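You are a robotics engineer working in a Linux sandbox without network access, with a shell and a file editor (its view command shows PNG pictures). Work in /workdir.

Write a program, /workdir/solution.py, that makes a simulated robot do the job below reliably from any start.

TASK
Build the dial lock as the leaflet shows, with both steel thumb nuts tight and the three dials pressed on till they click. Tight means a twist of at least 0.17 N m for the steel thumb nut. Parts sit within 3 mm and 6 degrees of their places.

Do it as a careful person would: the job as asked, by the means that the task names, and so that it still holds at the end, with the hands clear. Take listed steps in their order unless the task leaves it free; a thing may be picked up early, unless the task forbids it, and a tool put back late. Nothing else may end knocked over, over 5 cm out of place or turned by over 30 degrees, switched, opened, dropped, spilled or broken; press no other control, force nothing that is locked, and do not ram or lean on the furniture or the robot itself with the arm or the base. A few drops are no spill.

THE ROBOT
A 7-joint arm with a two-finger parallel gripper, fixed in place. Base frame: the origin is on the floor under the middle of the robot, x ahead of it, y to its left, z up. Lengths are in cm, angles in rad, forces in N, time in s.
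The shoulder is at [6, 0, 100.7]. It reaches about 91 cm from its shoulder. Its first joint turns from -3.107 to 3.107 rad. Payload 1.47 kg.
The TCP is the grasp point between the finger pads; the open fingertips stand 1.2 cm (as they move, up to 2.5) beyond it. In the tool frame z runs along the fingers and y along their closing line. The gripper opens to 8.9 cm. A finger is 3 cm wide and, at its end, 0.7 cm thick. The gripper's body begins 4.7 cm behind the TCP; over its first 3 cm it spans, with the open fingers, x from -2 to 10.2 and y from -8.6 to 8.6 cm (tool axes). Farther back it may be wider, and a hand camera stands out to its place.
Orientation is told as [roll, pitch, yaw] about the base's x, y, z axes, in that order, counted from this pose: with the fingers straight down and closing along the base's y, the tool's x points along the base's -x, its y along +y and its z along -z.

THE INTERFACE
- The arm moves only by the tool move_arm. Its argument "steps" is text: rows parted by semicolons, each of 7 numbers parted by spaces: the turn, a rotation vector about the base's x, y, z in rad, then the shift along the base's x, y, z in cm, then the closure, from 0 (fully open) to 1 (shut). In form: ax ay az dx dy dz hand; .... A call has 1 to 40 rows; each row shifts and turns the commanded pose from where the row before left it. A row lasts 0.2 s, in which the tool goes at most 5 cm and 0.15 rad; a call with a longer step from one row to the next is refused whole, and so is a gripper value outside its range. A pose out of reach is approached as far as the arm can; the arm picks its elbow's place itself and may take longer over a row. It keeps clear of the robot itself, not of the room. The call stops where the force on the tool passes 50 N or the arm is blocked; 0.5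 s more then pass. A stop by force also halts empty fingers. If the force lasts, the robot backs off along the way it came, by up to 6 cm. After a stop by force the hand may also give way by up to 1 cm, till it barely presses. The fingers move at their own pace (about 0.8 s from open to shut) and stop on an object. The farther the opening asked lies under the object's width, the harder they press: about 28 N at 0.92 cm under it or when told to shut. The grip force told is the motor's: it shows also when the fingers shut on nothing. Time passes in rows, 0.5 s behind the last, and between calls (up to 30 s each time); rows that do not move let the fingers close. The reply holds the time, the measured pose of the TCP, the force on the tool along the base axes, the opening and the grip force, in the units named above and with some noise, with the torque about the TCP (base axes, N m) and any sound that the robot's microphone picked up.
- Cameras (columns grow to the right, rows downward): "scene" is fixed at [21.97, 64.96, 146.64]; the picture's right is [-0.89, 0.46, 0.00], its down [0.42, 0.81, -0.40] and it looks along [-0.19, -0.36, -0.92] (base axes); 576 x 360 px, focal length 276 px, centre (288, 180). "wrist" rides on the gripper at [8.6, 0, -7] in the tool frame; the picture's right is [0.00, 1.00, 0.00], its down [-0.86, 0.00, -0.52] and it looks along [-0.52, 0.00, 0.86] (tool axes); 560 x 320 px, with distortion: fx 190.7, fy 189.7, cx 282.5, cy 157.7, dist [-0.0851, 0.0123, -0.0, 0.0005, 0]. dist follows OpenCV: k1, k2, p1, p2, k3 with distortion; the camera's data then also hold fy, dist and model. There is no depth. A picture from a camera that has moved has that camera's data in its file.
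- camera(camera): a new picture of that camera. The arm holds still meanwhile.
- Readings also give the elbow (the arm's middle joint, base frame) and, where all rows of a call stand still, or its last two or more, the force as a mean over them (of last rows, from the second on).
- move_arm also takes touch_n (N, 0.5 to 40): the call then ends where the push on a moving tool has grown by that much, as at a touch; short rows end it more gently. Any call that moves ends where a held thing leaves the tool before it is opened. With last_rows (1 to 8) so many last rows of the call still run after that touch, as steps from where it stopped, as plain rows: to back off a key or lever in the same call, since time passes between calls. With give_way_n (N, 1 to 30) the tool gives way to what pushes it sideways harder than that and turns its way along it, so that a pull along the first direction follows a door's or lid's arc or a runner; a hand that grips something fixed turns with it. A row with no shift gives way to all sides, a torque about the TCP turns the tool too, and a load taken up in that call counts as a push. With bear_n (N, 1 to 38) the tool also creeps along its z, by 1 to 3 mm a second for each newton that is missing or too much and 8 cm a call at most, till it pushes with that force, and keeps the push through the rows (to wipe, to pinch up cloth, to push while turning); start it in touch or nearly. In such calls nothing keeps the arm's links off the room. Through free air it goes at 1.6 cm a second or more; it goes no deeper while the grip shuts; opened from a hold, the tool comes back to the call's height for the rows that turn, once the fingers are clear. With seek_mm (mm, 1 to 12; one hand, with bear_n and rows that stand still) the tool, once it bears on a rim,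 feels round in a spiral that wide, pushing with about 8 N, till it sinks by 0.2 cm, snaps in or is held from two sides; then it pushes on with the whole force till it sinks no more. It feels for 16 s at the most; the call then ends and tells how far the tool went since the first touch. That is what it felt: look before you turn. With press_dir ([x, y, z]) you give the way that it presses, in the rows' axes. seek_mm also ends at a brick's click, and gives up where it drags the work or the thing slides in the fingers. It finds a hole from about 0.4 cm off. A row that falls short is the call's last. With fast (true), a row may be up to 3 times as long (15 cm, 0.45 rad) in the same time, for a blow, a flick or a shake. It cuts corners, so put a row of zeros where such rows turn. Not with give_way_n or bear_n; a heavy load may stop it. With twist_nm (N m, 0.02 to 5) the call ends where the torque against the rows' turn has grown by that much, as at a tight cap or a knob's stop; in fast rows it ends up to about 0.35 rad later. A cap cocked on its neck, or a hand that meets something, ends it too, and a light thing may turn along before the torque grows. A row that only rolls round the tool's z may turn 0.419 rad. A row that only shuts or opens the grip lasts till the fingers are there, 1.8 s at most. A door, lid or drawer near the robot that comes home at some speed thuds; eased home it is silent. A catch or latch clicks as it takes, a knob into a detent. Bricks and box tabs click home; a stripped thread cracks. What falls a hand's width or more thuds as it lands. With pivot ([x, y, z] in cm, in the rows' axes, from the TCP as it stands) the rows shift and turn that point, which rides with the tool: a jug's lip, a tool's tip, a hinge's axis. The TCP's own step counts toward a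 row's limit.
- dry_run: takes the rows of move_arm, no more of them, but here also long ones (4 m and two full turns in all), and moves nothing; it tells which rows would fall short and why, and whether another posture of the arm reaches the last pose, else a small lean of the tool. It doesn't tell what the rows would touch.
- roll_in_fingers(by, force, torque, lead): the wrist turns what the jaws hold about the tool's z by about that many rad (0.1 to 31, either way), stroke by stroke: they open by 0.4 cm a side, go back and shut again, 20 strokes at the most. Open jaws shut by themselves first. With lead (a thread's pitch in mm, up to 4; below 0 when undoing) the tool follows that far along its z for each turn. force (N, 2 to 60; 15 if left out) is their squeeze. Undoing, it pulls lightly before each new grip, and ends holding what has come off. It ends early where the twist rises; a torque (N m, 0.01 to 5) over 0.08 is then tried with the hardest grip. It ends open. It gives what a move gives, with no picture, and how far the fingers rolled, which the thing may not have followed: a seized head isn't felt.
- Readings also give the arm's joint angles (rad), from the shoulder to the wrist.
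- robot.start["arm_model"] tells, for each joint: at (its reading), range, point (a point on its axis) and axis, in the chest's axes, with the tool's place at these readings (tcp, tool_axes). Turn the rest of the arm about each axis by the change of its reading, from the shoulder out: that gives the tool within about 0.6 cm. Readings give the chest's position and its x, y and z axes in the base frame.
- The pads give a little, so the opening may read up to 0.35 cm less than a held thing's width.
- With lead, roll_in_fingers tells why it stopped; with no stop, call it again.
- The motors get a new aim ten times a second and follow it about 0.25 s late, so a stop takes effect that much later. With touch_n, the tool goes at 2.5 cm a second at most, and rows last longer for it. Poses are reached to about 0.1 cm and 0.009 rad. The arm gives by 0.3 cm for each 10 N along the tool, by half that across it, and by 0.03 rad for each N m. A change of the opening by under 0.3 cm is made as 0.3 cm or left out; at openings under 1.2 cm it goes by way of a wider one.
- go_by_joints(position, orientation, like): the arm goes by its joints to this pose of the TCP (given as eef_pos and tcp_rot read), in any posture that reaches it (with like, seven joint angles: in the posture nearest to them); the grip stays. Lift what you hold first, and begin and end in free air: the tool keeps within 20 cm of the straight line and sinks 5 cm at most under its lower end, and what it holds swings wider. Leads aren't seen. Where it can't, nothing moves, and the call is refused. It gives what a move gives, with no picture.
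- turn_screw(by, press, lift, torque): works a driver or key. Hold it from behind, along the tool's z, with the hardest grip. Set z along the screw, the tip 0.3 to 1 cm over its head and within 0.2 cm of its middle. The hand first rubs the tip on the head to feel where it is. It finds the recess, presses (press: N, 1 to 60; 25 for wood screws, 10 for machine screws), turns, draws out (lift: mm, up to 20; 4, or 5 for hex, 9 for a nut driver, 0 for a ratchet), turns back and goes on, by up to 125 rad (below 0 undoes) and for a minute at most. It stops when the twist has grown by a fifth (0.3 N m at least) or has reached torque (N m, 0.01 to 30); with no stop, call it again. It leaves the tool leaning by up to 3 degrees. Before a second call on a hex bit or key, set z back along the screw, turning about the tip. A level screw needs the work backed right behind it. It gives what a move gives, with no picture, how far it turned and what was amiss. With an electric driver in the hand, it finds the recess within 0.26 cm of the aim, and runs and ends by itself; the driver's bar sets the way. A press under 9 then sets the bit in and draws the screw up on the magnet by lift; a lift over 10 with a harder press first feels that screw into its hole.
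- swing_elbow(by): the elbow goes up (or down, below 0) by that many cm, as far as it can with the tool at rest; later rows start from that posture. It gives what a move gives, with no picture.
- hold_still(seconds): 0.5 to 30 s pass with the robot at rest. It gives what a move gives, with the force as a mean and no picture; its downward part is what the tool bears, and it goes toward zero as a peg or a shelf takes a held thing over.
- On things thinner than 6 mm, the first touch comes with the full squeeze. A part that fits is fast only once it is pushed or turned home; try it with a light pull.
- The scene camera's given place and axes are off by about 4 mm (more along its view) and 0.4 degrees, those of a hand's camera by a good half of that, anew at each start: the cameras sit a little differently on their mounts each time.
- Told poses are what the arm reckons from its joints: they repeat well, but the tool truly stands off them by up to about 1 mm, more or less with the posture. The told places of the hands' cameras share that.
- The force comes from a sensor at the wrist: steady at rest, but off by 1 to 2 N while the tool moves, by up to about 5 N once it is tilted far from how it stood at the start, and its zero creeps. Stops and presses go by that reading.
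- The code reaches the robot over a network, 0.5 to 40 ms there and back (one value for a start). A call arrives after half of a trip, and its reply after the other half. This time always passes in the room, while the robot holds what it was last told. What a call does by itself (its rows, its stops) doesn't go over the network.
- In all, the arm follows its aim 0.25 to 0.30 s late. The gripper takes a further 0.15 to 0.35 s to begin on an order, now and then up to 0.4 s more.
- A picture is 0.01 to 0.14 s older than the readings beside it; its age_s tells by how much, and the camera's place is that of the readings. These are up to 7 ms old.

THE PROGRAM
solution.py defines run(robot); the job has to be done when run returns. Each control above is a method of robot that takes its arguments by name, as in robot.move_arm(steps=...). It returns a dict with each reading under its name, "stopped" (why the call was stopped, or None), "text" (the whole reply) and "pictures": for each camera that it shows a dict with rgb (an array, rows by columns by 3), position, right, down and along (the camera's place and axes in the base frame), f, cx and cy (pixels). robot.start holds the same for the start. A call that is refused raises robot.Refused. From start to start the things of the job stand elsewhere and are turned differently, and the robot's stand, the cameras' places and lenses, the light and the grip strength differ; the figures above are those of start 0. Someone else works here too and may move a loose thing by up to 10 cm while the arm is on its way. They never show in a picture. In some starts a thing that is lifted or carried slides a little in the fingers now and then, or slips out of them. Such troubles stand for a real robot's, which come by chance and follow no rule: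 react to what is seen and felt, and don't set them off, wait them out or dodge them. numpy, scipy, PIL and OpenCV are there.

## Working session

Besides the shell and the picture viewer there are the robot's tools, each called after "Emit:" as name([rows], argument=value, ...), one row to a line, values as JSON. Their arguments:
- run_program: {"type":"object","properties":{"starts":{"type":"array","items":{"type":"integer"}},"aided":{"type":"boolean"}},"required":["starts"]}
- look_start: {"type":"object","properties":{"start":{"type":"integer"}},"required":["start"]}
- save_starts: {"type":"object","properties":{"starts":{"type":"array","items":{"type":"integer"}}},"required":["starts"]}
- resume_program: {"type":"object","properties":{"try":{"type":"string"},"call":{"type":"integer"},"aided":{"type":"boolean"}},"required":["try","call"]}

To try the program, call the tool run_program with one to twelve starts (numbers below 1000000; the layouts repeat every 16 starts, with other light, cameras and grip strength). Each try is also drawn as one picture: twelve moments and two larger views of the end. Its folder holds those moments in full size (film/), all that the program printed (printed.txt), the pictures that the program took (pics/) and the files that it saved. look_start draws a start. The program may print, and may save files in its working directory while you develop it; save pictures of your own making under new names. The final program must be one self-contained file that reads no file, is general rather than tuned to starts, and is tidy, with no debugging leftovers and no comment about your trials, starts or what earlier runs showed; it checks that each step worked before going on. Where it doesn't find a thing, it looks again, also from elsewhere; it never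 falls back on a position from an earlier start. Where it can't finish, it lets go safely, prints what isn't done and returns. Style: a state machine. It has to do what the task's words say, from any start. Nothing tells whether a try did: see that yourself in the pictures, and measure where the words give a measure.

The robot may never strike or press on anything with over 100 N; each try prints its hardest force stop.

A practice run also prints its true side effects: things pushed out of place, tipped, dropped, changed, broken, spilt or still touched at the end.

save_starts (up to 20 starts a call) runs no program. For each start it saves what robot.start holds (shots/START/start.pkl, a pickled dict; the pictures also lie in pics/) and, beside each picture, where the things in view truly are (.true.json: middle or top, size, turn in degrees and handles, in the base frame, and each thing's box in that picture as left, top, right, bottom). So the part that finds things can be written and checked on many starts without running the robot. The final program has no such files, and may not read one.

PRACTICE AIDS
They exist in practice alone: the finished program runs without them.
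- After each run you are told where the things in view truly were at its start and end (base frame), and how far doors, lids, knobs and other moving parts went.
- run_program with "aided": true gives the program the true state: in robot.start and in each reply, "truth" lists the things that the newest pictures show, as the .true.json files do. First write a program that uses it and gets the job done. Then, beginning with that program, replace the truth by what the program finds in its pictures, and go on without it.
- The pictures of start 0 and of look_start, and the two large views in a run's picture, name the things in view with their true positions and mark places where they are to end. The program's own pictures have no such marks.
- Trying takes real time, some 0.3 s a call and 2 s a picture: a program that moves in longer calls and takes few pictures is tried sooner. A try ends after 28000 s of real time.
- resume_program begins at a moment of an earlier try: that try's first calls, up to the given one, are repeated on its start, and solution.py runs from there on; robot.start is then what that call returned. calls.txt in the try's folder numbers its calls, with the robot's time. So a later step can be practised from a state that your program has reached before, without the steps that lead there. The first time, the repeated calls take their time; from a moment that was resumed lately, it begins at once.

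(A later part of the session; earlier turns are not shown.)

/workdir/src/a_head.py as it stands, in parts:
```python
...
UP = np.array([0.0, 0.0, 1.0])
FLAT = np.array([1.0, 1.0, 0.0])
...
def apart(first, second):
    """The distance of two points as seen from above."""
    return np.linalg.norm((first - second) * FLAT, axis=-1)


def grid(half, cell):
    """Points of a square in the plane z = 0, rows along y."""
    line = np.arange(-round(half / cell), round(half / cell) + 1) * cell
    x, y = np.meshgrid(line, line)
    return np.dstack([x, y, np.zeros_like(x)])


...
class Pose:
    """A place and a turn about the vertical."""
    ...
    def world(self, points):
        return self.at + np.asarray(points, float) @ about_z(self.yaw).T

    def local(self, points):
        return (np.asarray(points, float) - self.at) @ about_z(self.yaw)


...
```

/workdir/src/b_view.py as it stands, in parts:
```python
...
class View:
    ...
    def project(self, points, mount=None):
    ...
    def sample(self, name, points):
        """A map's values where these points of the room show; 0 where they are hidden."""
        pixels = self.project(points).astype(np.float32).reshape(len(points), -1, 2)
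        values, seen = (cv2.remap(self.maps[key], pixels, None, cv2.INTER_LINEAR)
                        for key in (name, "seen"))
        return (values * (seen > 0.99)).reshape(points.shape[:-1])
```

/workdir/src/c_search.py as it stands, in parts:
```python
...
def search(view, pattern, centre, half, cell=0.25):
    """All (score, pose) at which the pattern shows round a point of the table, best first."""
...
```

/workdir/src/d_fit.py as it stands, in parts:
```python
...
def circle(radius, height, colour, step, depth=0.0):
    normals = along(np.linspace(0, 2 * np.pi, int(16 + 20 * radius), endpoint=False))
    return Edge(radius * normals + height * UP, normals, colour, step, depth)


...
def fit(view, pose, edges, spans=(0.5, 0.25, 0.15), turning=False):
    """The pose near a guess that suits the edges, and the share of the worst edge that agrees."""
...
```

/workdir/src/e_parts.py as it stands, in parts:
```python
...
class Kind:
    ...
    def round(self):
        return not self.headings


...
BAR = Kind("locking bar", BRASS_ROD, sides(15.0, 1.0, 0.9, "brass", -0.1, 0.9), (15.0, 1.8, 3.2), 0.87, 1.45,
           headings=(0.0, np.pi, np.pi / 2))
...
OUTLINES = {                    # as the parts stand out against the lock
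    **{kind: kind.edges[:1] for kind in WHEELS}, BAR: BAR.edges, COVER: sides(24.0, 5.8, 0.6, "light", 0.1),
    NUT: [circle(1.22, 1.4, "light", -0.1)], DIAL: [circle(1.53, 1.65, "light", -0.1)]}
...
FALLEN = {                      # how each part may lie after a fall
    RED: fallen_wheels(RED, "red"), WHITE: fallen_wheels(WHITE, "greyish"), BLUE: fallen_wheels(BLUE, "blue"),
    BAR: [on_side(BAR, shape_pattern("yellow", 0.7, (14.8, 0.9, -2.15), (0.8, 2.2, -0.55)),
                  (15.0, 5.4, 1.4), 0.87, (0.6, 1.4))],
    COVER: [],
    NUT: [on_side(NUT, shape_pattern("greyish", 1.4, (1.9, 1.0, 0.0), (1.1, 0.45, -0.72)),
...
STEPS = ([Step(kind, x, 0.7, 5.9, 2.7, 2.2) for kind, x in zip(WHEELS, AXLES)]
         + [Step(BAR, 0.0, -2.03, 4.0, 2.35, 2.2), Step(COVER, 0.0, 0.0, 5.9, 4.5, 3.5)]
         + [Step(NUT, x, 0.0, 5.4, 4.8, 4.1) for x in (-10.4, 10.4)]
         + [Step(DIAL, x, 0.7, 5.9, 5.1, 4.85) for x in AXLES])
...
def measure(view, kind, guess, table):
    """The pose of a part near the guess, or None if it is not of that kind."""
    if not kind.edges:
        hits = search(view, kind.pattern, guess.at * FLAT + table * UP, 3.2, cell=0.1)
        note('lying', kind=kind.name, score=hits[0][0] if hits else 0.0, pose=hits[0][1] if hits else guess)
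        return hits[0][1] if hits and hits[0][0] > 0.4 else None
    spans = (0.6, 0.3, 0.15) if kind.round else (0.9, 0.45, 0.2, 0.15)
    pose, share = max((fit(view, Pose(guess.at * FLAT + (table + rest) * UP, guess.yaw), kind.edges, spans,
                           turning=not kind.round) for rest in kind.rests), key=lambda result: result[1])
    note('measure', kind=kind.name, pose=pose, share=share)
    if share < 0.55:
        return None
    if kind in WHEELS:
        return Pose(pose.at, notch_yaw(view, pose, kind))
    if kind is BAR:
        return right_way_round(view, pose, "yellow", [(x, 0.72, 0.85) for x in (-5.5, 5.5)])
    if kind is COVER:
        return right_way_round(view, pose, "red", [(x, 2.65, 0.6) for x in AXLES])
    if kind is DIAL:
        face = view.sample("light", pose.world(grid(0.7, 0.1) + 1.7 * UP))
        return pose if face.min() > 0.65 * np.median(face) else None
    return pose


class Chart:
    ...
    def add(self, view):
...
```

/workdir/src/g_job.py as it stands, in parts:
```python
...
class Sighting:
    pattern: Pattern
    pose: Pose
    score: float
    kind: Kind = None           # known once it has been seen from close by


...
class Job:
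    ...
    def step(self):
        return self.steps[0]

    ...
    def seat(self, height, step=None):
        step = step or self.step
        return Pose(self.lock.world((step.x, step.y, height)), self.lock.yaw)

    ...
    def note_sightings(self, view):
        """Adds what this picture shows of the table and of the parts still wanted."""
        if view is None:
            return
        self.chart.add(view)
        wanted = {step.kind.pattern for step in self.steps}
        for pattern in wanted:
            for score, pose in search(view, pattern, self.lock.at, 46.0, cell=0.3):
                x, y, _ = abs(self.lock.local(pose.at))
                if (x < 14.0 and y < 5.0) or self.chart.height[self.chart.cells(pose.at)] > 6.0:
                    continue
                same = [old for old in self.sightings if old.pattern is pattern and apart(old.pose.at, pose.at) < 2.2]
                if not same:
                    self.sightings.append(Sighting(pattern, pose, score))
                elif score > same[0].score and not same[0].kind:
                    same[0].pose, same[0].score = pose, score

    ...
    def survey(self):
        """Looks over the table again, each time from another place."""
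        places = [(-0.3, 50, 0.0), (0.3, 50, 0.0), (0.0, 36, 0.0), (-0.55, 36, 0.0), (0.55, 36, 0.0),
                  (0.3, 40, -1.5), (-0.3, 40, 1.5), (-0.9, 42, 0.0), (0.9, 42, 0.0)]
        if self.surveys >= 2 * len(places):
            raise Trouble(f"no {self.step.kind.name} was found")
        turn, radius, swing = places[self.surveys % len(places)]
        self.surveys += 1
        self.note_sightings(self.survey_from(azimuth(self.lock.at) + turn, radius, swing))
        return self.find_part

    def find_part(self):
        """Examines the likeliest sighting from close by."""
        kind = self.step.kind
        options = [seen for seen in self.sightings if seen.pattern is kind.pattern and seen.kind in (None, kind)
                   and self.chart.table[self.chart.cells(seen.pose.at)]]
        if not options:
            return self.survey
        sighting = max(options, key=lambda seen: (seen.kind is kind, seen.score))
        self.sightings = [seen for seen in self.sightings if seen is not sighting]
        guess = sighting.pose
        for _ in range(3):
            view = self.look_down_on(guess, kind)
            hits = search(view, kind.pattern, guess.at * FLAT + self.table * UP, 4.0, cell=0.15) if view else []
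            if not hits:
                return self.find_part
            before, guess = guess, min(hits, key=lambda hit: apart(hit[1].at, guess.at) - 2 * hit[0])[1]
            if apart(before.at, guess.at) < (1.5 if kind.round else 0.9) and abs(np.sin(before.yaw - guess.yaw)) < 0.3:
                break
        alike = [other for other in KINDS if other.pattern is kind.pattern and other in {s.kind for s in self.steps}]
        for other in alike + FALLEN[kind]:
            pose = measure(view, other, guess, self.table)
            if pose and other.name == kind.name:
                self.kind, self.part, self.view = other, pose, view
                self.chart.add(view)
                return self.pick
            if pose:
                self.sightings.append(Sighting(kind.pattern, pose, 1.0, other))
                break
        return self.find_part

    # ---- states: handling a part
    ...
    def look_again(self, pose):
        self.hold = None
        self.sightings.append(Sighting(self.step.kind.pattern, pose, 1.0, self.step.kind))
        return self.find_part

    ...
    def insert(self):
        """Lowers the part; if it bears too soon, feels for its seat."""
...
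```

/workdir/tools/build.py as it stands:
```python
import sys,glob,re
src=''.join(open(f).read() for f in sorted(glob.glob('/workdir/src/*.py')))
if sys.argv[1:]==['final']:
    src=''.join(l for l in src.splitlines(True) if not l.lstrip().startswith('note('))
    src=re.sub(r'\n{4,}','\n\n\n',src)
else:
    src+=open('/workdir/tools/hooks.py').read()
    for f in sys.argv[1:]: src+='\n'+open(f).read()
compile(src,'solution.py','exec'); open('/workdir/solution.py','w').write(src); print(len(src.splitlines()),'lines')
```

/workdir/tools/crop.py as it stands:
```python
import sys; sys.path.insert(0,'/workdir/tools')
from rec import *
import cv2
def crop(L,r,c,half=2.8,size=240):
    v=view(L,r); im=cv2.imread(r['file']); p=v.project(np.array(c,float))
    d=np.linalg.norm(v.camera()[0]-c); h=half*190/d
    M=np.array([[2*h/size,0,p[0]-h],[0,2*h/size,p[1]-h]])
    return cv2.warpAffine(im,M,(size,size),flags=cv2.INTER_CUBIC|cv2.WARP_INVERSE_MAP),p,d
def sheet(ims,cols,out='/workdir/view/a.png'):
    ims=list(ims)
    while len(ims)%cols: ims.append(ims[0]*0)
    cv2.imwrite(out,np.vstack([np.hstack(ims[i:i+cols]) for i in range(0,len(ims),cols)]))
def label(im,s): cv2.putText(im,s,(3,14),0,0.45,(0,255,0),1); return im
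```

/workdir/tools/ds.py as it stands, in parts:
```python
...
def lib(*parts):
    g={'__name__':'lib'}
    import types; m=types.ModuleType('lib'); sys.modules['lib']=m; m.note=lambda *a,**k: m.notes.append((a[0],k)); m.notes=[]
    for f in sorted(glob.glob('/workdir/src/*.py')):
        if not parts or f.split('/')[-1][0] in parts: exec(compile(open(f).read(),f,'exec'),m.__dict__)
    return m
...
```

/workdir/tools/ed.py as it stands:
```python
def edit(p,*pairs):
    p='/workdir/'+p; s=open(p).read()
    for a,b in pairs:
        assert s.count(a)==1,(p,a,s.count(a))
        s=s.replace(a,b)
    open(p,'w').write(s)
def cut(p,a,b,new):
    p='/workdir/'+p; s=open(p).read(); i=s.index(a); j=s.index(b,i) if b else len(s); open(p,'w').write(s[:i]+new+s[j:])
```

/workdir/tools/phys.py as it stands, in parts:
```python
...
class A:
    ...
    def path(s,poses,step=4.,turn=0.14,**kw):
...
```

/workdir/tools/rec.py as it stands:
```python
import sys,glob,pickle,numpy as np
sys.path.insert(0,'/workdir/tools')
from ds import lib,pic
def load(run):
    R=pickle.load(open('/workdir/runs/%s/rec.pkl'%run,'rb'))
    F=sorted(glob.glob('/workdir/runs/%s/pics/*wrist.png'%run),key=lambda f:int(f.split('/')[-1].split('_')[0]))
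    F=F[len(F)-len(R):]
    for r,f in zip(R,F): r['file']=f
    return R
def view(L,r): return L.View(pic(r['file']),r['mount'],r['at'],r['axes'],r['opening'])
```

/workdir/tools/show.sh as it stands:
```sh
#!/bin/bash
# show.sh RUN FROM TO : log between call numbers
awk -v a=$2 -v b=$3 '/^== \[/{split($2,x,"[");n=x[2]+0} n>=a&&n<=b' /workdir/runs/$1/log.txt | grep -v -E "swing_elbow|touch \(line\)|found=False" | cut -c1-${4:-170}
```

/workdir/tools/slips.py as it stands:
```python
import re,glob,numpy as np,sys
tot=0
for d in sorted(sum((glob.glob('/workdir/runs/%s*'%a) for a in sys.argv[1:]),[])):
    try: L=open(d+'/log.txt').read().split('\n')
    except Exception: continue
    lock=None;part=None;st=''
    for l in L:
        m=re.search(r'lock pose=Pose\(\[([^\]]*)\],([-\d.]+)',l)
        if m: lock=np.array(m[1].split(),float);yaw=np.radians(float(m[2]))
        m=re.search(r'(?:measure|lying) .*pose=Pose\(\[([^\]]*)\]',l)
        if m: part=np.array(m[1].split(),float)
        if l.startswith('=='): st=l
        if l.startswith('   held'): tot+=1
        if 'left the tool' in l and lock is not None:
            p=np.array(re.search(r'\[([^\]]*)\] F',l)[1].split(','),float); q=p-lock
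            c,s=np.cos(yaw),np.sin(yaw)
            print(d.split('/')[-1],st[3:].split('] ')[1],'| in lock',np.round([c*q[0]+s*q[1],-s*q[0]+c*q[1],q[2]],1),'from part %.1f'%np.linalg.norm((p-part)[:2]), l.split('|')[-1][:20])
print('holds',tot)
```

View /workdir/view/a.png

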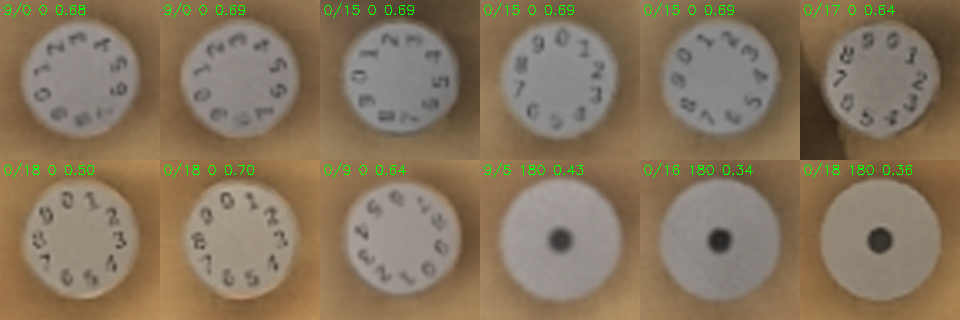

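```bash
cd /workdir && python3 - <<'E'
import sys; sys.path.insert(0,'tools')
from ed import *
edit('src/e_parts.py',
('''    if not kind.edges:
        hits = search(view, kind.pattern, guess.at * FLAT + table * UP, 3.2, cell=0.1)
        note('lying', kind=kind.name, score=hits[0][0] if hits else 0.0, pose=hits[0][1] if hits else guess)
        return hits[0][1] if hits and hits[0][0] > 0.4 else None
''',''),
('''        face = view.sample("light", pose.world(grid(0.7, 0.1) + 1.7 * UP))
        return pose if face.min() > 0.65 * np.median(face) else None
    return pose
''','''        middle, face = (view.sample("light", pose.world(circle(radius, 1.7, "light", 0).points)).mean()
                        for radius in (0.15, 0.65))
        return pose if middle > 0.75 * face else None
    return pose


def identify(view, kinds, guess, table):
    """Which of these kinds lies near the guess, standing or fallen, and its pose; or (None, None)."""
    postures = kinds + [fallen for kind in kinds for fallen in FALLEN[kind]]
    for kind in postures:
        pose = measure(view, kind, guess, table) if kind.edges else None
        if pose:
            return kind, pose
    hits = [(score, kind, pose) for kind in postures if not kind.edges
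            for score, pose in search(view, kind.pattern, guess.at * FLAT + table * UP, 3.2, cell=0.1)]
    note('lying', hits=[(round(hit[0], 2), hit[1].name, hit[2]) for hit in sorted(hits, key=lambda hit: -hit[0])[:3]])
    return max([(0.4, None, None)] + hits, key=lambda hit: hit[0])[1:]
'''))
edit('src/g_job.py',
('''    kind: Kind = None           # known once it has been seen from close by''','''    name: str = None            # known once it has been seen from close by'''),
('not same[0].kind:','not same[0].name:'),
('seen.kind in (None, kind)\n','seen.name in (None, kind.name)\n'),
('(seen.kind is kind, seen.score)','(seen.name == kind.name, seen.score)'),
('''        for other in alike + FALLEN[kind]:
            pose = measure(view, other, guess, self.table)
            if pose and other.name == kind.name:
                self.kind, self.part, self.view = other, pose, view
                self.chart.add(view)
                return self.pick
            if pose:
                self.sightings.append(Sighting(kind.pattern, pose, 1.0, other))
                break
        return self.find_part
''','''        found, pose = identify(view, alike, guess, self.table)
        if found and found.name == kind.name:
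            self.kind, self.part, self.view = found, pose, view
            self.chart.add(view)
            return self.pick
        if found:
            self.sightings.append(Sighting(kind.pattern, pose, 1.0, found.name))
        return self.find_part
'''),
('Sighting(self.step.kind.pattern, pose, 1.0, self.step.kind))','Sighting(self.step.kind.pattern, pose, 1.0, self.step.kind.name))'))
E
cat tools/ds.py | head -30
cat > tools/t_id.py <<'E'
import sys; sys.path.insert(0,'/workdir/tools')
from crop import *
import os,collections
L=lib(); G=collections.defaultdict(list); last={}
def note(tag,**k):
    if tag=='lying': last['h']=k['hits']
L.note=note
runs=[os.path.basename(d) for a in sys.argv[1:] for d in sorted(glob.glob('/workdir/runs/%s*'%a)) if os.path.exists(d+'/rec.pkl')]
N={'red code wheel':L.RED,'white code wheel':L.WHITE,'blue code wheel':L.BLUE,'locking bar':L.BAR,'cover':L.COVER,'steel thumb nut':L.NUT,'dial':L.DIAL}
for run in runs:
    try: R=load(run)
    except Exception as e: continue
    for r in R:
        ms=[k for t,k in r['notes'] if t=='measure']
        if not ms or not r['truth'] or r['state'][1]=='cover': continue
        kind=N[r['state'][1]]; g=L.Pose(*ms[0]['pose']); v=view(L,r); table=g.at[2]
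        hits=L.search(v,kind.pattern,g.at,4.0,cell=.15)
        if not hits: continue
        g=min(hits,key=lambda h:L.apart(h[1].at,g.at)-2*h[0])[1]
        T=min(r['truth'],key=lambda t:L.apart(np.array(t['centre']),g.at))
        if L.apart(np.array(T['centre']),g.at)>3.5: T=dict(name='nothing',tilt=0)
        last.clear(); f,p=L.identify(v,[k for k in L.KINDS if k.pattern is kind.pattern],g,table)
        post='none' if not f else f.name+(' up' if not f.strokes else ' flip' if f.edges else ' side')
        G[T['name'],int(round(T['tilt']/45)*45),post].append((run,r['n'],[(h[0],h[1][:5]) for h in last.get('h',[])]))
for k,v in sorted(G.items()): print(k,len(v),[x for x in v if x[2] or k[2]=='none'][:3])
E
python3 tools/t_id.py 025 028 029 030 2>&1 | sed 's/np.float64//g; s/_start/\//g' | cut -c1-330
```

```text
import sys,glob,json,pickle,ast,re,numpy as np,cv2
def lib(*parts):
    g={'__name__':'lib'}
    import types; m=types.ModuleType('lib'); sys.modules['lib']=m; m.note=lambda *a,**k: m.notes.append((a[0],k)); m.notes=[]
    for f in sorted(glob.glob('/workdir/src/*.py')):
        if not parts or f.split('/')[-1][0] in parts: exec(compile(open(f).read(),f,'exec'),m.__dict__)
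    return m
RUN={0:'006',12:'006',14:'008',15:'008'}
def rundir(s): return '/workdir/runs/%s_start%d'%(RUN.get(s,'007'),s)
def pic(f):
    j=json.load(open(f[:-4]+'.json')); j['rgb']=cv2.imread(f)[...,::-1].copy(); return j
def survey(s): return [pic(f) for f in sorted(glob.glob(rundir(s)+'/pics/*wrist.png'))[1:5]]
def truth0(s):
    T=[];cur=None
    for l in open('/workdir/view/all.txt'):
        if l[0]!=' ': cur=int(l.split()[0])
        elif cur==s: T.append(ast.literal_eval(l.strip()))
    return T
from scipy.spatial.transform import Rotation as Rot
def mkview(L,p,mount=None,w=8.9):
    A=np.array([p['right'],p['down'],p['along']],float)
    T=np.array([[0,1,0],[-0.857,0,-0.515],[-0.515,0,0.857]])
    R=A.T@T
    return L.View(p,np.zeros(6) if mount is None else mount,np.array(p['position'])-R@[8.56,0,-7.06],R,w)
('blue code wheel', 0, 'blue code wheel up') 21 []
('blue code wheel', 135, 'blue code wheel side') 19 [('025/9', 128, [((0.77), 'blue ')]), ('025/9', 132, [((0.77), 'blue ')]), ('025/9', 138, [((0.77), 'blue ')])]
('blue code wheel', 180, 'blue code wheel flip') 1 []
('locking bar', 0, 'locking bar up') 20 []
('locking bar', 90, 'locking bar side') 4 [('028/14', 280, [((0.69), 'locki')]), ('029/3', 325, [((0.75), 'locki')]), ('029/3', 351, [((0.71), 'locki')])]
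('number dial', 0, 'dial up') 102 []
('number dial', 90, 'dial side') 15 [('029/3', 1020, [((0.89), 'dial'), ((0.44), 'steel')]), ('029/5', 808, [((0.87), 'dial'), ((0.41), 'steel'), ((0.26), 'white')]), ('030/17', 96, [((0.85), 'dial'), ((0.44), 'steel')])]
('number dial', 180, 'white code wheel up') 5 []
('red code wheel', 0, 'red code wheel up') 22 []
('red code wheel', 135, 'red code wheel side') 2 [('029/3', 70, [((0.81), 'red c')]), ('029/5', 97, [((0.8), 'red c')])]
('steel thumb nut', 0, 'steel thumb nut up') 45 []
('steel thumb nut', 90, 'steel thumb nut side') 4 [('029/3', 680, [((0.81), 'steel'), ((0.33), 'dial')]), ('029/3', 750, [((0.83), 'steel'), ((0.33), 'dial')]), ('029/3', 799, [((0.78), 'steel')])]
('steel thumb nut', 180, 'steel thumb nut up') 5 []
('white code wheel', 0, 'white code wheel up') 21 []
('white code wheel', 135, 'white code wheel side') 2 [('028/14', 144, [((0.76), 'white'), ((0.41), 'dial')]), ('030/15', 124, [((0.74), 'white'), ((0.39), 'dial')])]
```

```bash
cd /workdir && sed -i 's/return max(\[(0.4, None, None)\]/return max([(0.5, None, None)]/' src/e_parts.py && tools/show.sh 030_start17 135 200 | grep -v -E "plan|hover|^== " ; tools/show.sh 030_start18 130 175 | grep -E "placed|seek|down"; grep -E "placed" runs/030_start*/log.txt | grep bar | cut -c6-150; grep sightings runs/030_start19/log.txt | cut -c1-600; tools/show.sh 030_start19 190 225
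```

```text
   down left=3.080 
     #154 move_arm {'bear_n': 8.0, 'seek_mm': 3} [53.46, 32.31, 79.82] F [1.5, 3.8, 6.7] w 1.52 | the tool went since the first touch: [-0.1, -0.04, -0.03]
   placed share=0.820 off=[-0.013 -0.04   0.   ]  TRUE blue code wheel d=[ 0.   -0.12  3.42] yaw -43.0 tilt 0
   measure kind=locking bar pose=Pose([44.88 17.51 74.08],37.5) share=0.825  TRUE locking bar d=[-0.06 -0.1   1.52] yaw -143.0 tilt 0
   way shown=(0.037,0.771) 
   held hold=Hold([-0.06 -0.    3.95] turn 90 tilt 0.00 w 0.87)  TRUE locking bar d=[0.03 0.01 2.43] yaw -143.0 tilt 0
   over hold=Hold([-0.06 -0.    3.95] turn 90 tilt 0.00 w 0.87)  TRUE locking bar d=[-0.05 -0.02  2.44] yaw -45.0 tilt 0
   down left=-0.140 
   placed share=0.393 off=[-0.222 -0.16   0.   ]  TRUE locking bar d=[-0.08  0.13  3.72] yaw -45.0 tilt 0
   measure kind=cover pose=Pose([26.14 36.65 75.48],156.8) share=0.938  TRUE black lock cover d=[0.1  0.1  0.22] yaw -23.0 tilt 0
   way shown=(0.000,0.674) 
   held hold=Hold([ 0.06 -0.    1.2 ] turn 0 tilt 0.00 w 5.78)  TRUE black lock cover d=[0.04 0.05 0.98] yaw -23.0 tilt 0
   over hold=Hold([ 0.06 -0.    1.2 ] turn 0 tilt 0.00 w 5.78)  TRUE black lock cover d=[-0.    0.06  1.06] yaw -45.0 tilt 0
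   down left=-0.310 
   placed share=0.840 off=[-0.005 -0.04   0.   ]  TRUE blue code wheel d=[-0.04  0.02  3.49] yaw -30.0 tilt 0
   down left=-0.160 
   placed share=0.214 off=[-0.135 -0.201  0.   ]  TRUE locking bar d=[-0.05  0.2   3.79] yaw -45.0 tilt 0
   placed share=0.679 off=[ 0.005 -0.107  0.   ]  TRUE locking bar d=[-0.05  0.2   3.79] yaw -45.0 tilt 0
030_start12/log.txt:   placed share=0.562 off=[ 0.018 -0.041  0.   ]  TRUE locking bar d=[0.23 0.25 3.78] yaw -45.0 tilt 0
030_start15/log.txt:   placed share=0.825 off=[-0.059 -0.178  0.   ]  TRUE locking bar d=[0.09 0.18 3.74] yaw -45.0 tilt 0
030_start16/log.txt:   placed share=0.850 off=[-0.099 -0.124  0.   ]  TRUE locking bar d=[-0.17  0.13  3.75] yaw -45.0 tilt 0
030_start17/log.txt:   placed share=0.393 off=[-0.222 -0.16   0.   ]  TRUE locking bar d=[-0.08  0.13  3.72] yaw -45.0 tilt 0
030_start18/log.txt:   placed share=0.214 off=[-0.135 -0.201  0.   ]  TRUE locking bar d=[-0.05  0.2   3.79] yaw -45.0 tilt 0
030_start18/log.txt:   placed share=0.679 off=[ 0.005 -0.107  0.   ]  TRUE locking bar d=[-0.05  0.2   3.79] yaw -45.0 tilt 0
030_start19/log.txt:   placed share=0.762 off=[-0.029 -0.119  0.   ]  TRUE locking bar d=[-0.01  0.19  3.7 ] yaw -90.0 tilt 0
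030_start20/log.txt:   placed share=0.662 off=[-0.121 -0.101  0.   ]  TRUE locking bar d=[0.03 0.28 3.81] yaw -45.0 tilt 0
030_start9/log.txt:   placed share=0.700 off=[-0.042 -0.128  0.   ]  TRUE locking bar d=[0.08 0.34 3.83] yaw -45.0 tilt 0
  sightings [('yellow', 23, -11, 0.86), ('blue', 4, -7, 0.85), ('grey', 17, -1, 1.0), ('grey', -7, 7, 1.0), ('grey', 10, -17, 0.99), ('grey', 31, -18, 0.98), ('grey', 8, 7, 0.98), ('grey', 19, -18, 0.7), ('drab', -2, 20, 0.91), ('drab', 21, -27, 0.48), ('drab', 3, -27, 0.47), ('drab', 6, -27, 0.47), ('drab', 38, -10, 0.47), ('drab', 38, -7, 0.47), ('drab', 13, -27, 0.46), ('red', -22, -2, 0.84), ('grey', -45, -6, 0.32), ('drab', 17, 21, 0.79), ('drab', 10, 21, 0.71), ('drab', 8, 21, 0.69), ('drab', 36, 0, 0.47), ('drab', 37, -2, 0.47), ('drab', -15, -28, 0.44), ('drab', -10, -24, 0.27), ('grey
== [193 t292] find_part cover 6
== [193 t292] survey cover 6
== [198 t301] find_part cover 6
== [202 t308] find_part cover 6
== [206 t313] find_part cover 6
== [210 t318] find_part cover 6
== [213 t324] find_part cover 6
== [218 t331] find_part cover 6
== [222 t336] find_part cover 6
== [224 t340] find_part cover 6
```

```bash
cd /workdir && python3 - <<'E'
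import sys; sys.path.insert(0,'tools')
from ed import *
edit('src/g_job.py',
('''        places = [(-0.3, 50, 0.0), (0.3, 50, 0.0), (0.0, 36, 0.0), (-0.55, 36, 0.0), (0.55, 36, 0.0),
                  (0.3, 40, -1.5), (-0.3, 40, 1.5), (-0.9, 42, 0.0), (0.9, 42, 0.0)]
''','''        places = [(-0.3, 50, 0.0), (0.3, 50, 0.0), (0.3, 40, -1.5), (-0.3, 40, 1.5), (0.0, 36, 0.0),
                  (-0.55, 36, 0.0), (0.55, 36, 0.0), (-0.9, 42, 0.0), (0.9, 42, 0.0)]
'''))
E
python3 tools/build.py
```

```text
1306 lines
```

Emit:
run_program(starts=[17,21,22,23,24,26,27,29,30,31], aided=true)

```text
start 17: the program ran to its end; ended at 459 s after 246 calls; force stops 0; side effects: none; picture: runs/031_start17/film.png
truly, at the start (base frame, cm): red code wheel middle [51.6, 51.7, 75.3], turned 16.0 degrees; white code wheel middle [28.9, 65.9, 75.3], turned -87.0 degrees; blue code wheel middle [40.6, 59.5, 75.3], turned 53.0 degrees; locking bar middle [44.9, 17.4, 75.6], turned -143.0 degrees; black lock cover middle [26.0, 36.6, 75.7], turned -23.0 degrees; number dial middle [62.2, 24.8, 74.8], turned -85.0 degrees; number dial middle [58.1, 17.3, 74.8], turned -27.0 degrees; number dial middle [43.4, 28.4, 74.8], turned 138.0 degrees; steel thumb nut middle [49.3, 11.3, 74.7], turned -65.0 degrees; steel thumb nut middle [37.1, 23.8, 74.7], turned 84.0 degrees; cover rest middle [26.0, 36.6, 74.7], turned -23.0 degrees
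truly, at the end (base frame, cm): red code wheel middle [45.7, 40.1, 77.5], turned -44.0 degrees; white code wheel middle [49.6, 36.2, 77.5], turned -43.0 degrees; blue code wheel middle [53.5, 32.4, 77.5], turned -42.0 degrees; locking bar middle [47.8, 34.4, 77.8], turned -45.0 degrees; black lock cover middle [26.0, 36.6, 75.7], turned -23.0 degrees; number dial middle [62.2, 24.8, 74.8], turned -85.0 degrees; number dial middle [58.1, 17.3, 74.8], turned -27.0 degrees; number dial middle [43.4, 28.4, 74.8], turned 138.0 degrees; steel thumb nut middle [49.3, 11.3, 74.7], turned -65.0 degrees; steel thumb nut middle [37.1, 23.8, 74.7], turned 84.0 degrees; cover rest middle [26.0, 36.6, 74.7], turned -23.0 degrees
Stopped: no locking bar was found
Not done: the locking bar at X = +0.0 cm
Not done: the cover at X = +0.0 cm
Not done: the steel thumb nut at X = -10.4 cm
Not done: the steel thumb nut at X = +10.4 cm
Not done: the dial at X = -5.5 cm
Not done: the dial at X = +0.0 cm
Not done: the dial at X = +5.5 cm

start 21: the program ran to its end; ended at 813 s after 341 calls; force stops 0; side effects: none; picture: runs/031_start21/film.png
truly, at the start (base frame, cm): red code wheel middle [36.6, 34.4, 75.3], turned -156.0 degrees; white code wheel middle [34.0, 60.6, 75.3], turned 126.0 degrees; blue code wheel middle [26.2, 69.4, 75.3], turned -18.0 degrees; locking bar middle [46.1, 49.1, 75.6], turned 137.0 degrees; black lock cover middle [19.3, 43.7, 75.7], turned -35.0 degrees; number dial middle [46.7, 18.3, 74.8], turned -180.0 degrees; number dial middle [36.7, 22.3, 74.8], turned 119.0 degrees; number dial middle [43.4, 30.5, 74.8], turned -40.0 degrees; steel thumb nut middle [65.9, 37.1, 74.7], turned 137.0 degrees; steel thumb nut middle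 [64.7, 27.6, 74.7], turned 172.0 degrees; cover rest middle [19.3, 43.7, 74.7], turned -35.0 degrees
truly, at the end (base frame, cm): locking bar middle [40.7, 41.6, 77.8], turned -45.0 degrees; black lock cover middle [42.0, 42.8, 77.8], turned -45.0 degrees; number dial middle [42.6, 43.3, 79.7], turned -157.0 degrees; number dial middle [46.4, 39.4, 79.7], turned 126.0 degrees; number dial middle [38.7, 47.2, 79.7], turned -32.0 degrees; steel thumb nut middle [49.4, 35.4, 78.8], turned 133.0 degrees; steel thumb nut middle [34.7, 50.1, 78.8], turned -173.0 degrees; cover rest middle [19.3, 43.7, 74.7], turned -35.0 degrees
The dial lock is built.

start 22: the program ran to its end; ended at 1086 s after 501 calls; force stops 0; side effects: none; picture: runs/031_start22/film.png
truly, at the start (base frame, cm): red code wheel middle [28.2, 65.2, 75.3], turned -14.0 degrees; white code wheel middle [34.3, 60.0, 75.3], turned 140.0 degrees; blue code wheel middle [40.9, 61.7, 75.3], turned -14.0 degrees; locking bar middle [69.4, 31.2, 75.6], turned 19.0 degrees; black lock cover middle [23.2, 45.2, 75.7], turned -61.0 degrees; number dial middle [55.1, 25.1, 74.8], turned 125.0 degrees; number dial middle [58.0, 14.7, 74.8], turned 96.0 degrees; number dial middle [60.9, 40.1, 74.8], turned 36.0 degrees; steel thumb nut middle [52.0, 48.1, 74.7], turned -94.0 degrees; steel thumb nut middle [46.4, 36.9, 74.7], turned 78.0 degrees; cover rest middle [23.2, 45.2, 74.7], turned -61.0 degrees
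truly, at the end (base frame, cm): locking bar middle [44.3, 45.0, 77.8], turned -45.0 degrees; black lock cover middle [45.5, 46.3, 77.8], turned -45.0 degrees; number dial middle [50.0, 42.9, 79.7], turned -25.0 degrees; number dial middle [42.2, 50.7, 79.7], turned 123.0 degrees; number dial middle [46.1, 46.8, 79.7], turned 43.0 degrees; steel thumb nut middle [38.2, 53.7, 78.8], turned -102.0 degrees; steel thumb nut middle [52.9, 39.0, 78.8], turned 72.0 degrees; cover rest middle [23.2, 45.2, 74.7], turned -61.0 degrees
The dial lock is built.

start 23: the program ran to its end; ended at 899 s after 369 calls; force stops 0; side effects: none; picture: runs/031_start23/film.png
truly, at the start (base frame, cm): red code wheel middle [34.1, 48.7, 75.3], turned 122.0 degrees; white code wheel middle [21.9, 66.1, 75.3], turned 37.0 degrees; blue code wheel middle [14.5, 65.2, 75.3], turned -134.0 degrees; locking bar middle [40.1, 35.8, 75.6], turned -30.0 degrees; black lock cover middle [20.8, 47.3, 75.7], turned -47.0 degrees; number dial middle [46.6, 57.2, 74.8], turned -36.0 degrees; number dial middle [56.2, 21.1, 74.8], turned -19.0 degrees; number dial middle [75.8, 43.7, 74.8], turned 151.0 degrees; steel thumb nut middle [45.2, 25.1, 74.7], turned 57.0 degrees; steel thumb nut middle [56.7, 32.7, 74.7], turned 44.0 degrees
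truly, at the end (base frame, cm): locking bar middle [40.7, 48.6, 77.8], turned -45.0 degrees; black lock cover middle [42.0, 49.8, 77.8], turned -45.0 degrees; number dial middle [42.5, 50.4, 79.7], turned -43.0 degrees; number dial middle [38.7, 54.3, 79.7], turned 4.0 degrees; number dial middle [46.4, 46.5, 79.7], turned 162.0 degrees; steel thumb nut middle [34.7, 57.2, 78.8], turned 62.0 degrees; steel thumb nut middle [49.4, 42.5, 78.8], turned 36.0 degrees; cover rest middle [20.8, 47.3, 74.7], turned -47.0 degrees
The dial lock is built.

start 24: the program ran to its end; ended at 820 s after 346 calls; force stops 0; side effects: none; picture: runs/031_start24/film.png
truly, at the start (base frame, cm): red code wheel middle [26.8, 65.8, 75.3], turned -157.0 degrees; white code wheel middle [41.3, 31.4, 75.3], turned -32.0 degrees; blue code wheel middle [15.2, 64.4, 75.3], turned 49.0 degrees; locking bar middle [55.8, 13.8, 75.6], turned 56.0 degrees; black lock cover middle [23.0, 38.6, 75.7], turned -43.0 degrees; number dial middle [39.0, 56.0, 74.8], turned 111.0 degrees; number dial middle [52.6, 24.7, 74.8], turned 27.0 degrees; number dial middle [61.0, 32.0, 74.8], turned 90.0 degrees; steel thumb nut middle [58.5, 42.5, 74.7], turned 109.0 degrees; steel thumb nut middle [64.2, 36.5, 74.7], turned 20.0 degrees; cover rest middle [23.0, 38.6, 74.7], turned -43.0 degrees; leaflet middle [67.5, 55.1, 87.3], turned -46.0 degrees
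truly, at the end (base frame, cm): locking bar middle [40.8, 41.5, 77.8], turned -45.0 degrees; black lock cover middle [42.1, 42.8, 77.8], turned -45.0 degrees; number dial middle [46.4, 39.4, 79.7], turned 102.0 degrees; number dial middle [42.6, 43.3, 79.7], turned 45.0 degrees; number dial middle [38.7, 47.2, 79.7], turned 102.0 degrees; steel thumb nut middle [49.4, 35.4, 78.8], turned 168.0 degrees; steel thumb nut middle [34.7, 50.1, 78.8], turned 77.0 degrees; cover rest middle [23.0, 38.6, 74.7], turned -43.0 degrees
The dial lock is built.

start 26: the program ran to its end; ended at 869 s after 379 calls; force stops 0; side effects: none; picture: runs/031_start26/film.png
truly, at the start (base frame, cm): red code wheel middle [40.1, 50.9, 75.3], turned -45.0 degrees; white code wheel middle [23.6, 34.6, 75.3], turned 117.0 degrees; blue code wheel middle [58.7, 42.4, 75.3], turned 59.0 degrees; locking bar middle [64.7, 29.0, 75.6], turned 49.0 degrees; black lock cover middle [34.0, 37.4, 75.7], turned -48.0 degrees; number dial middle [62.8, 14.5, 74.8], turned 2.0 degrees; number dial middle [37.8, 17.7, 74.8], turned 31.0 degrees; number dial middle [61.6, 36.4, 74.8], turned -176.0 degrees; steel thumb nut middle [52.6, 8.3, 74.7], turned -31.0 degrees; steel thumb nut middle [71.8, 14.3, 74.7], turned 110.0 degrees; cover rest middle [34.0, 37.4, 74.7], turned -48.0 degrees; blue latch cover middle [7.8, 61.5, 74.2], turned -42.0 degrees
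truly, at the end (base frame, cm): locking bar middle [47.8, 34.5, 77.8], turned -45.0 degrees; black lock cover middle [49.1, 35.8, 77.8], turned -45.0 degrees; number dial middle [45.7, 40.1, 79.7], turned 34.0 degrees; number dial middle [53.5, 32.3, 79.7], turned 48.0 degrees; number dial middle [49.6, 36.2, 79.7], turned -124.0 degrees; steel thumb nut middle [56.5, 28.4, 78.8], turned -3.0 degrees; steel thumb nut middle [41.8, 43.1, 78.8], turned 131.0 degrees; cover rest middle [34.0, 37.4, 74.7], turned -48.0 degrees
The dial lock is built.

start 27: the program ran to its end; ended at 837 s after 349 calls; force stops 0; side effects: none; picture: runs/031_start27/film.png
truly, at the start (base frame, cm): red code wheel middle [24.1, 61.5, 75.3], turned -27.0 degrees; white code wheel middle [54.7, 45.1, 75.3], turned 106.0 degrees; blue code wheel middle [41.7, 27.4, 75.3], turned -60.0 degrees; locking bar middle [57.5, 7.1, 75.6], turned 95.0 degrees; black lock cover middle [29.2, 39.9, 75.7], turned -54.0 degrees; number dial middle [71.8, 16.1, 74.8], turned -160.0 degrees; number dial middle [39.3, 17.7, 74.8], turned -13.0 degrees; number dial middle [58.6, 34.9, 74.8], turned -34.0 degrees; steel thumb nut middle [52.6, 21.2, 74.7], turned 97.0 degrees; steel thumb nut middle [69.9, 23.0, 74.7], turned 114.0 degrees
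truly, at the end (base frame, cm): locking bar middle [47.9, 34.4, 77.8], turned -45.0 degrees; black lock cover middle [49.1, 35.7, 77.8], turned -45.0 degrees; number dial middle [45.7, 40.1, 79.7], turned -127.0 degrees; number dial middle [49.6, 36.2, 79.7], turned 7.0 degrees; number dial middle [53.5, 32.3, 79.7], turned -31.0 degrees; steel thumb nut middle [56.5, 28.4, 78.8], turned 101.0 degrees; steel thumb nut middle [41.8, 43.1, 78.8], turned 140.0 degrees; cover rest middle [29.2, 39.9, 74.7], turned -54.0 degrees
The dial lock is built.

start 29: the program ran to its end; ended at 946 s after 388 calls; force stops 0; side effects: none; picture: runs/031_start29/film.png
truly, at the start (base frame, cm): red code wheel middle [11.2, 63.5, 75.3], turned 165.0 degrees; white code wheel middle [23.7, 54.6, 75.3], turned -147.0 degrees; blue code wheel middle [31.4, 43.6, 75.3], turned 155.0 degrees; locking bar middle [41.6, 22.9, 75.6], turned -78.0 degrees; black lock cover middle [15.4, 46.1, 75.7], turned -47.0 degrees; number dial middle [60.5, 22.1, 74.8], turned 11.0 degrees; number dial middle [52.1, 14.5, 74.8], turned 133.0 degrees; number dial middle [37.6, 34.1, 74.8], turned 85.0 degrees; steel thumb nut middle [53.5, 25.2, 74.7], turned -141.0 degrees; steel thumb nut middle [51.7, 32.3, 74.7], turned 34.0 degrees
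truly, at the end (base frame, cm): locking bar middle [37.2, 45.2, 77.8], turned -45.0 degrees; black lock cover middle [38.4, 46.3, 77.8], turned -45.0 degrees; number dial middle [42.9, 42.9, 79.7], turned 34.0 degrees; number dial middle [39.0, 46.8, 79.7], turned 161.0 degrees; number dial middle [35.1, 50.7, 79.7], turned 82.0 degrees; steel thumb nut middle [31.2, 53.7, 78.8], turned -142.0 degrees; steel thumb nut middle [45.9, 39.0, 78.8], turned 36.0 degrees; cover rest middle [15.4, 46.1, 74.7], turned -47.0 degrees
The dial lock is built.

start 30: the program ran to its end; ended at 831 s after 355 calls; force stops 0; side effects: none; picture: runs/031_start30/film.png
truly, at the start (base frame, cm): red code wheel middle [43.2, -1.2, 75.3], turned 64.0 degrees; white code wheel middle [57.1, 21.1, 75.3], turned 74.0 degrees; blue code wheel middle [57.3, -0.2, 75.3], turned 11.0 degrees; locking bar middle [32.2, -22.7, 75.6], turned 32.0 degrees; black lock cover middle [40.9, 20.3, 75.7], turned -90.0 degrees; number dial middle [44.8, -21.6, 74.8], turned -49.0 degrees; number dial middle [32.9, 6.4, 74.8], turned -46.0 degrees; number dial middle [52.3, -21.5, 74.8], turned -150.0 degrees; steel thumb nut middle [41.4, -7.4, 74.7], turned 38.0 degrees; steel thumb nut middle [57.4, -7.8, 74.7], turned 170.0 degrees; leaflet middle [77.0, -4.5, 87.3], turned -74.0 degrees; cover rest middle [40.9, 20.3, 74.7], turned -90.0 degrees
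truly, at the end (base frame, cm): locking bar middle [48.3, 0.6, 77.8], turned -90.0 degrees; black lock cover middle [50.1, 0.5, 77.8], turned -90.0 degrees; number dial middle [50.7, 0.5, 79.7], turned -22.0 degrees; number dial middle [50.7, -5.0, 79.7], turned -59.0 degrees; number dial middle [50.7, 6.0, 79.7], turned -127.0 degrees; steel thumb nut middle [50.0, -9.9, 78.8], turned 33.0 degrees; steel thumb nut middle [50.0, 10.9, 78.8], turned 160.0 degrees; cover rest middle [40.9, 20.3, 74.7], turned -90.0 degrees; leaflet middle [77.0, -4.5, 87.3], turned -74.0 degrees
The dial lock is built.

start 31: the program ran to its end; ended at 953 s after 399 calls; force stops 0; side effects: none; picture: runs/031_start31/film.png
truly, at the start (base frame, cm): red code wheel middle [23.0, 53.7, 75.3], turned 95.0 degrees; white code wheel middle [15.1, 51.0, 75.3], turned 29.0 degrees; blue code wheel middle [32.8, 56.8, 75.3], turned 101.0 degrees; locking bar middle [48.4, 17.3, 75.6], turned -16.0 degrees; black lock cover middle [26.6, 32.0, 75.7], turned -46.0 degrees; number dial middle [70.7, 18.2, 74.8], turned -78.0 degrees; number dial middle [38.2, 35.8, 74.8], turned 45.0 degrees; number dial middle [51.4, 5.6, 74.8], turned -26.0 degrees; steel thumb nut middle [61.2, 40.2, 74.7], turned -5.0 degrees; steel thumb nut middle [62.0, 21.7, 74.7], turned 121.0 degrees
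truly, at the end (base frame, cm): locking bar middle [47.8, 34.4, 77.8], turned -45.0 degrees; black lock cover middle [49.2, 35.7, 77.8], turned -45.0 degrees; number dial middle [45.7, 40.1, 79.7], turned -51.0 degrees; number dial middle [49.6, 36.2, 79.7], turned 43.0 degrees; number dial middle [53.5, 32.3, 79.7], turned 12.0 degrees; steel thumb nut middle [56.5, 28.4, 78.8], turned -9.0 degrees; steel thumb nut middle [41.8, 43.1, 78.8], turned 146.0 degrees; cover rest middle [26.6, 32.0, 74.7], turned -46.0 degrees
The dial lock is built.
```

```bash
cd /workdir; python3 tools/summ.py 031; python3 tools/slips.py 031; grep placed runs/031_start17/log.txt | cut -c1-150
cat > tools/t_bar.py <<'E'
import sys; sys.path.insert(0,'/workdir/tools')
from crop import *
import os,re
L=lib(); ims=[]
for run in sys.argv[1:]:
    R=load(run); lock=None
    for r in R:
        for t,k in r['notes']:
            if t=='lock': lock=L.Pose(*k['pose'])
            if t=='placed' and r['state'][1]=='locking bar':
                v=view(L,r); im=cv2.imread(r['file']); p=v.project(lock.world((0,-1,3)))
                x,y=int(p[0]),int(p[1]); c=im[max(y-45,0):y+45,max(x-140,0):x+140]
                ims.append(label(cv2.resize(c,(700,225),interpolation=cv2.INTER_CUBIC),'%s %.2f'%(run,k['share'])))
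sheet(ims[:6],2)
E
python3 tools/t_bar.py 031_start17 030_start18 031_start21
```

```text
031_start17 picks 5 turns [] push [] | hover:blue8 0.00 survey:blue8@111 check:bar7 0.21 0.23 check:bar7 0.18 0.05 check:bar7 0.07 0.09 survey:bar7@168x19
031_start21 picks 10 turns [6.0, 6.0] push [29, 21, 17] | seek:red10 seek:blue8
031_start22 picks 16 turns [6.0, 6.2] push [17, 19, 17] | LEFT dropped:bar7@146 SLID:bar7@152[-0.06, 0.05, 0.28] t1 LEFT dropped:nut5@207 LEFT dropped:nut5@224 set_down:nut4@274 stand_up:nut4@277 LEFT dropped:dial3@352 set_down:dial1@426 stand_up:dial1@430 LEFT survey:dial1@459
031_start23 picks 11 turns [6.0, 6.5] push [26, 21, 29] | SLID:red10@56[-0.19, -0.12, 0.02] t0 seek:dial2 survey:dial1@315 set_down:dial1@327
031_start24 picks 10 turns [6.1, 6.0] push [19, 21, 26] | SLID:cover6@157[0.01, 0.04, 0.56] t0 seek:dial1
031_start26 picks 11 turns [6.0, 6.0] push [29, 25, 23] | hover:nut4 0.00 survey:nut4@213x4 seek:dial1
031_start27 picks 10 turns [6.0, 6.0] push [26, 18, 26] | seek:cover6 seek:dial2 SLID:dial1@317[0.01, -0.1, 0.07] t3
031_start29 picks 11 turns [6.1, 6.0] push [31, 31, 25] | hover:red10 0.00 survey:red10@73 seek:red10(NO) seek:white9 seek:blue8(NO) PLACED:bar7[-0.05, 0.36, 3.78] t0 seek:nut5 seek:dial2 seek:dial1
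031_start30 picks 10 turns [6.1, 6.1] push [24, 28, 23] | seek:red10(NO) seek:white9 seek:blue8 check:bar7 0.85 0.27 seek:dial2
031_start31 picks 12 turns [6.0, 6.0] push [16, 29, 31] | SLID:blue8@101[-0.01, 0.0, -0.27] t0 LEFT dropped:bar7@138 survey:bar7@140 SLID:bar7@147[-0.04, -0.1, 0.38] t1 seek:bar7(NO)x2 set_down:bar7@175 check:bar7 0.43 0.28 seek:cover6
031_start22 pick locking bar 7 | in lock [21.1  4.1 11.6] from part 7.0  stopped in row 8: t
031_start22 pick steel thumb nut 5 | in lock [ 0.8 -4.7 10.5] from part 6.6  stopped in row 8: t
031_start22 pick steel thumb nut 5 | in lock [3.3 6.7 9.9] from part 0.9  stopped in row 4: t
031_start22 pick dial 3 | in lock [16.8 -6.7 10.6] from part 5.2  stopped in row 7: t
031_start22 stand_up dial 1 | in lock [ 15.5 -13.3   5.2] from part 7.8  stopped in row 15: 
031_start31 pick locking bar 7 | in lock [ 10.3 -11.6  11.8] from part 3.1  stopped in row 6: t
holds 103
   placed share=0.860 off=[-0.04   0.036  0.   ]  TRUE red code wheel d=[-0.02 -0.12  3.39] yaw -44.0 tilt 0
   placed share=0.900 off=[-0.006  0.01   0.   ]  TRUE white code wheel d=[-0.01 -0.11  3.39] yaw -43.0 tilt 0
   placed share=0.800 off=[-0.022  0.081  0.   ]  TRUE blue code wheel d=[-0.06 -0.03  3.39] yaw -42.0 tilt 0
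   placed share=0.214 off=[-0.221 -0.067  0.   ]  TRUE locking bar d=[-0.    0.08  3.69] yaw -45.0 tilt 0
   placed share=0.179 off=[-0.033 -0.04   0.   ]  TRUE locking bar d=[-0.    0.08  3.69] yaw -45.0 tilt 0
   placed share=0.071 off=[ 0.087 -0.031  0.   ]  TRUE locking bar d=[-0.    0.08  3.69] yaw -45.0 tilt 0
```

View /workdir/view/a.png

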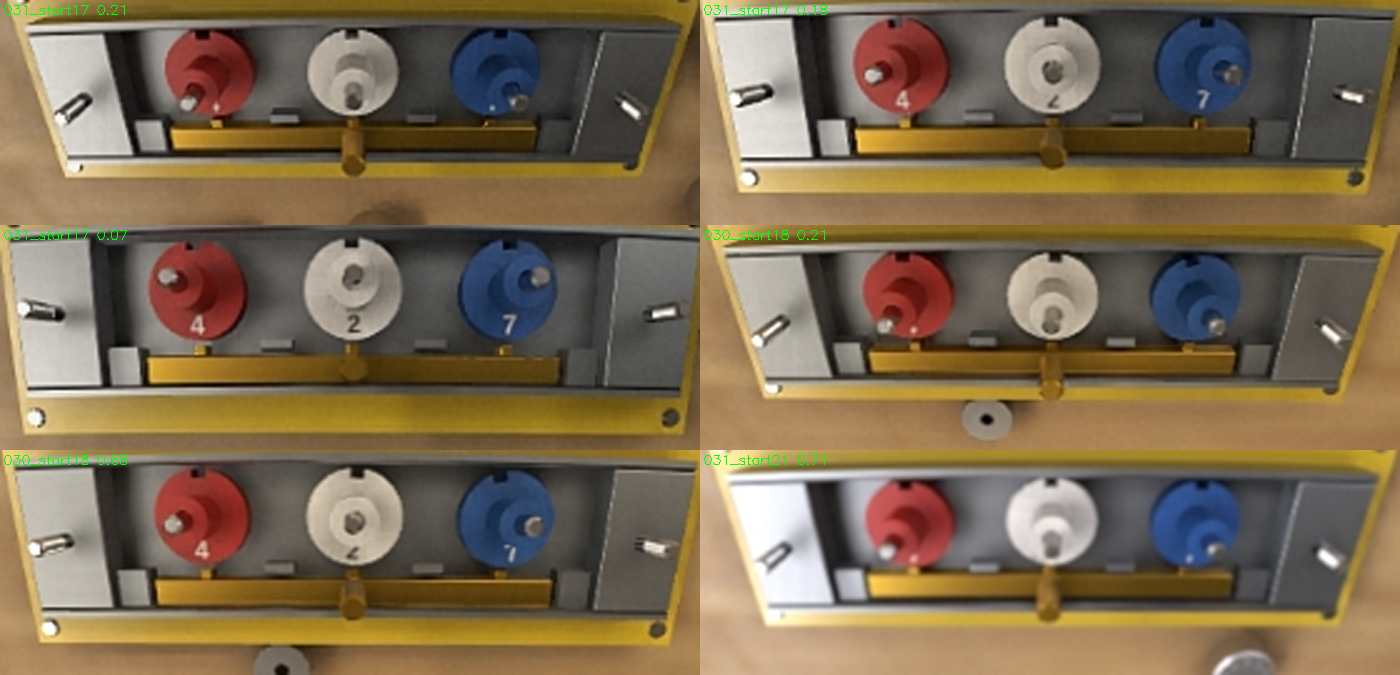

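```bash
cd /workdir && cat > tools/t_check2.py <<'E'
import sys; sys.path.insert(0,'/workdir/tools')
from crop import *
import os,re,collections,pickle
L=lib(); G=collections.defaultdict(list)
runs=[os.path.basename(d) for a in sys.argv[1:] for d in sorted(glob.glob('/workdir/runs/%s*'%a)) if os.path.exists(d+'/rec.pkl')]
S=L.sides; C=L.circle
ALT={'locking bar':{'brass':L.BAR.edges,'warm':S(15,1,.9,'warmth',-.1),'warm d':S(15,1,.9,'warmth',-.1,.9),'warm.05':S(15,1,.9,'warmth',-.05),'yellow':S(15,1,.9,'yellow',-.3),'red':S(15,1,.9,'redness',-.04)}}
for run in runs:
    try: R=load(run)
    except Exception: continue
    lock=None; last=None
    for r in R:
        for t,k in r['notes']:
            if t=='lock': lock=L.Pose(*k['pose'])
            if t=='placed' and r['truth']:
                st=L.STEPS[10-r['state'][2]]; first=last!=r['state'][2]; last=r['state'][2]
                if not first: continue
                v=view(L,r); seat=L.Pose(lock.world((st.x,st.y,st.home)),lock.yaw)
                for name,E in ALT.get(st.kind.name,{'now':L.OUTLINES[st.kind]}).items():
                    p,s=L.fit(v,seat,E,turning=not st.kind.round)
                    G[st.kind.name,name].append((s,*seat.local(p.at)[:2],run))
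for k,v in G.items():
    a=np.array([x[:3] for x in v]); d=np.hypot(a[:,1],a[:,2])
    print(k,len(v),'share',np.round(np.percentile(a[:,0],[0,5,20,50]),2),'off mean',np.round(a[:,1:].mean(0),2),'max',np.round(np.percentile(d,[50,95,100]),2),v[int(a[:,0].argmin())][3])
E
python3 tools/t_check2.py 019 020 025 029 030 031
```

```text
('red code wheel', 'now') 41 share [0.18 0.82 0.82 0.84] off mean [-0.03  0.01] max [0.05 0.1  0.42] 020_start9
('white code wheel', 'now') 40 share [0.82 0.82 0.84 0.85] off mean [-0.01 -0.01] max [0.04 0.07 0.08] 019_start0
('blue code wheel', 'now') 38 share [0.72 0.78 0.8  0.82] off mean [-0.02  0.03] max [0.05 0.1  0.12] 020_start13
('locking bar', 'brass') 37 share [0.21 0.36 0.62 0.71] off mean [-0.08 -0.11] max [0.13 0.27 0.29] 030_start18
('locking bar', 'warm') 37 share [0.59 0.66 0.76 0.81] off mean [-0.03  0.11] max [0.13 0.22 0.29] 031_start17
('locking bar', 'warm d') 37 share [0.   0.   0.59 0.76] off mean [-0.03 -0.06] max [0.1  0.18 0.19] 019_start4
('locking bar', 'warm.05') 37 share [0.59 0.66 0.76 0.81] off mean [-0.03  0.11] max [0.13 0.22 0.28] 031_start17
('locking bar', 'yellow') 37 share [0.1  0.11 0.34 0.51] off mean [-0.07  0.11] max [0.13 0.19 0.21] 020_start12
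('locking bar', 'red') 37 share [0.34 0.52 0.59 0.68] off mean [-0.03  0.12] max [0.14 0.23 0.28] 031_start31
('cover', 'now') 35 share [0.81 0.85 0.88 0.94] off mean [-0.01  0.12] max [0.12 0.21 0.25] 025_start13
('steel thumb nut', 'now') 65 share [0.95 0.96 1.   1.  ] off mean [-0.01 -0.01] max [0.03 0.06 0.27] 019_start3
('dial', 'now') 96 share [0.76 0.83 0.89 0.96] off mean [-0.01  0.07] max [0.07 0.1  0.12] 025_start8
```

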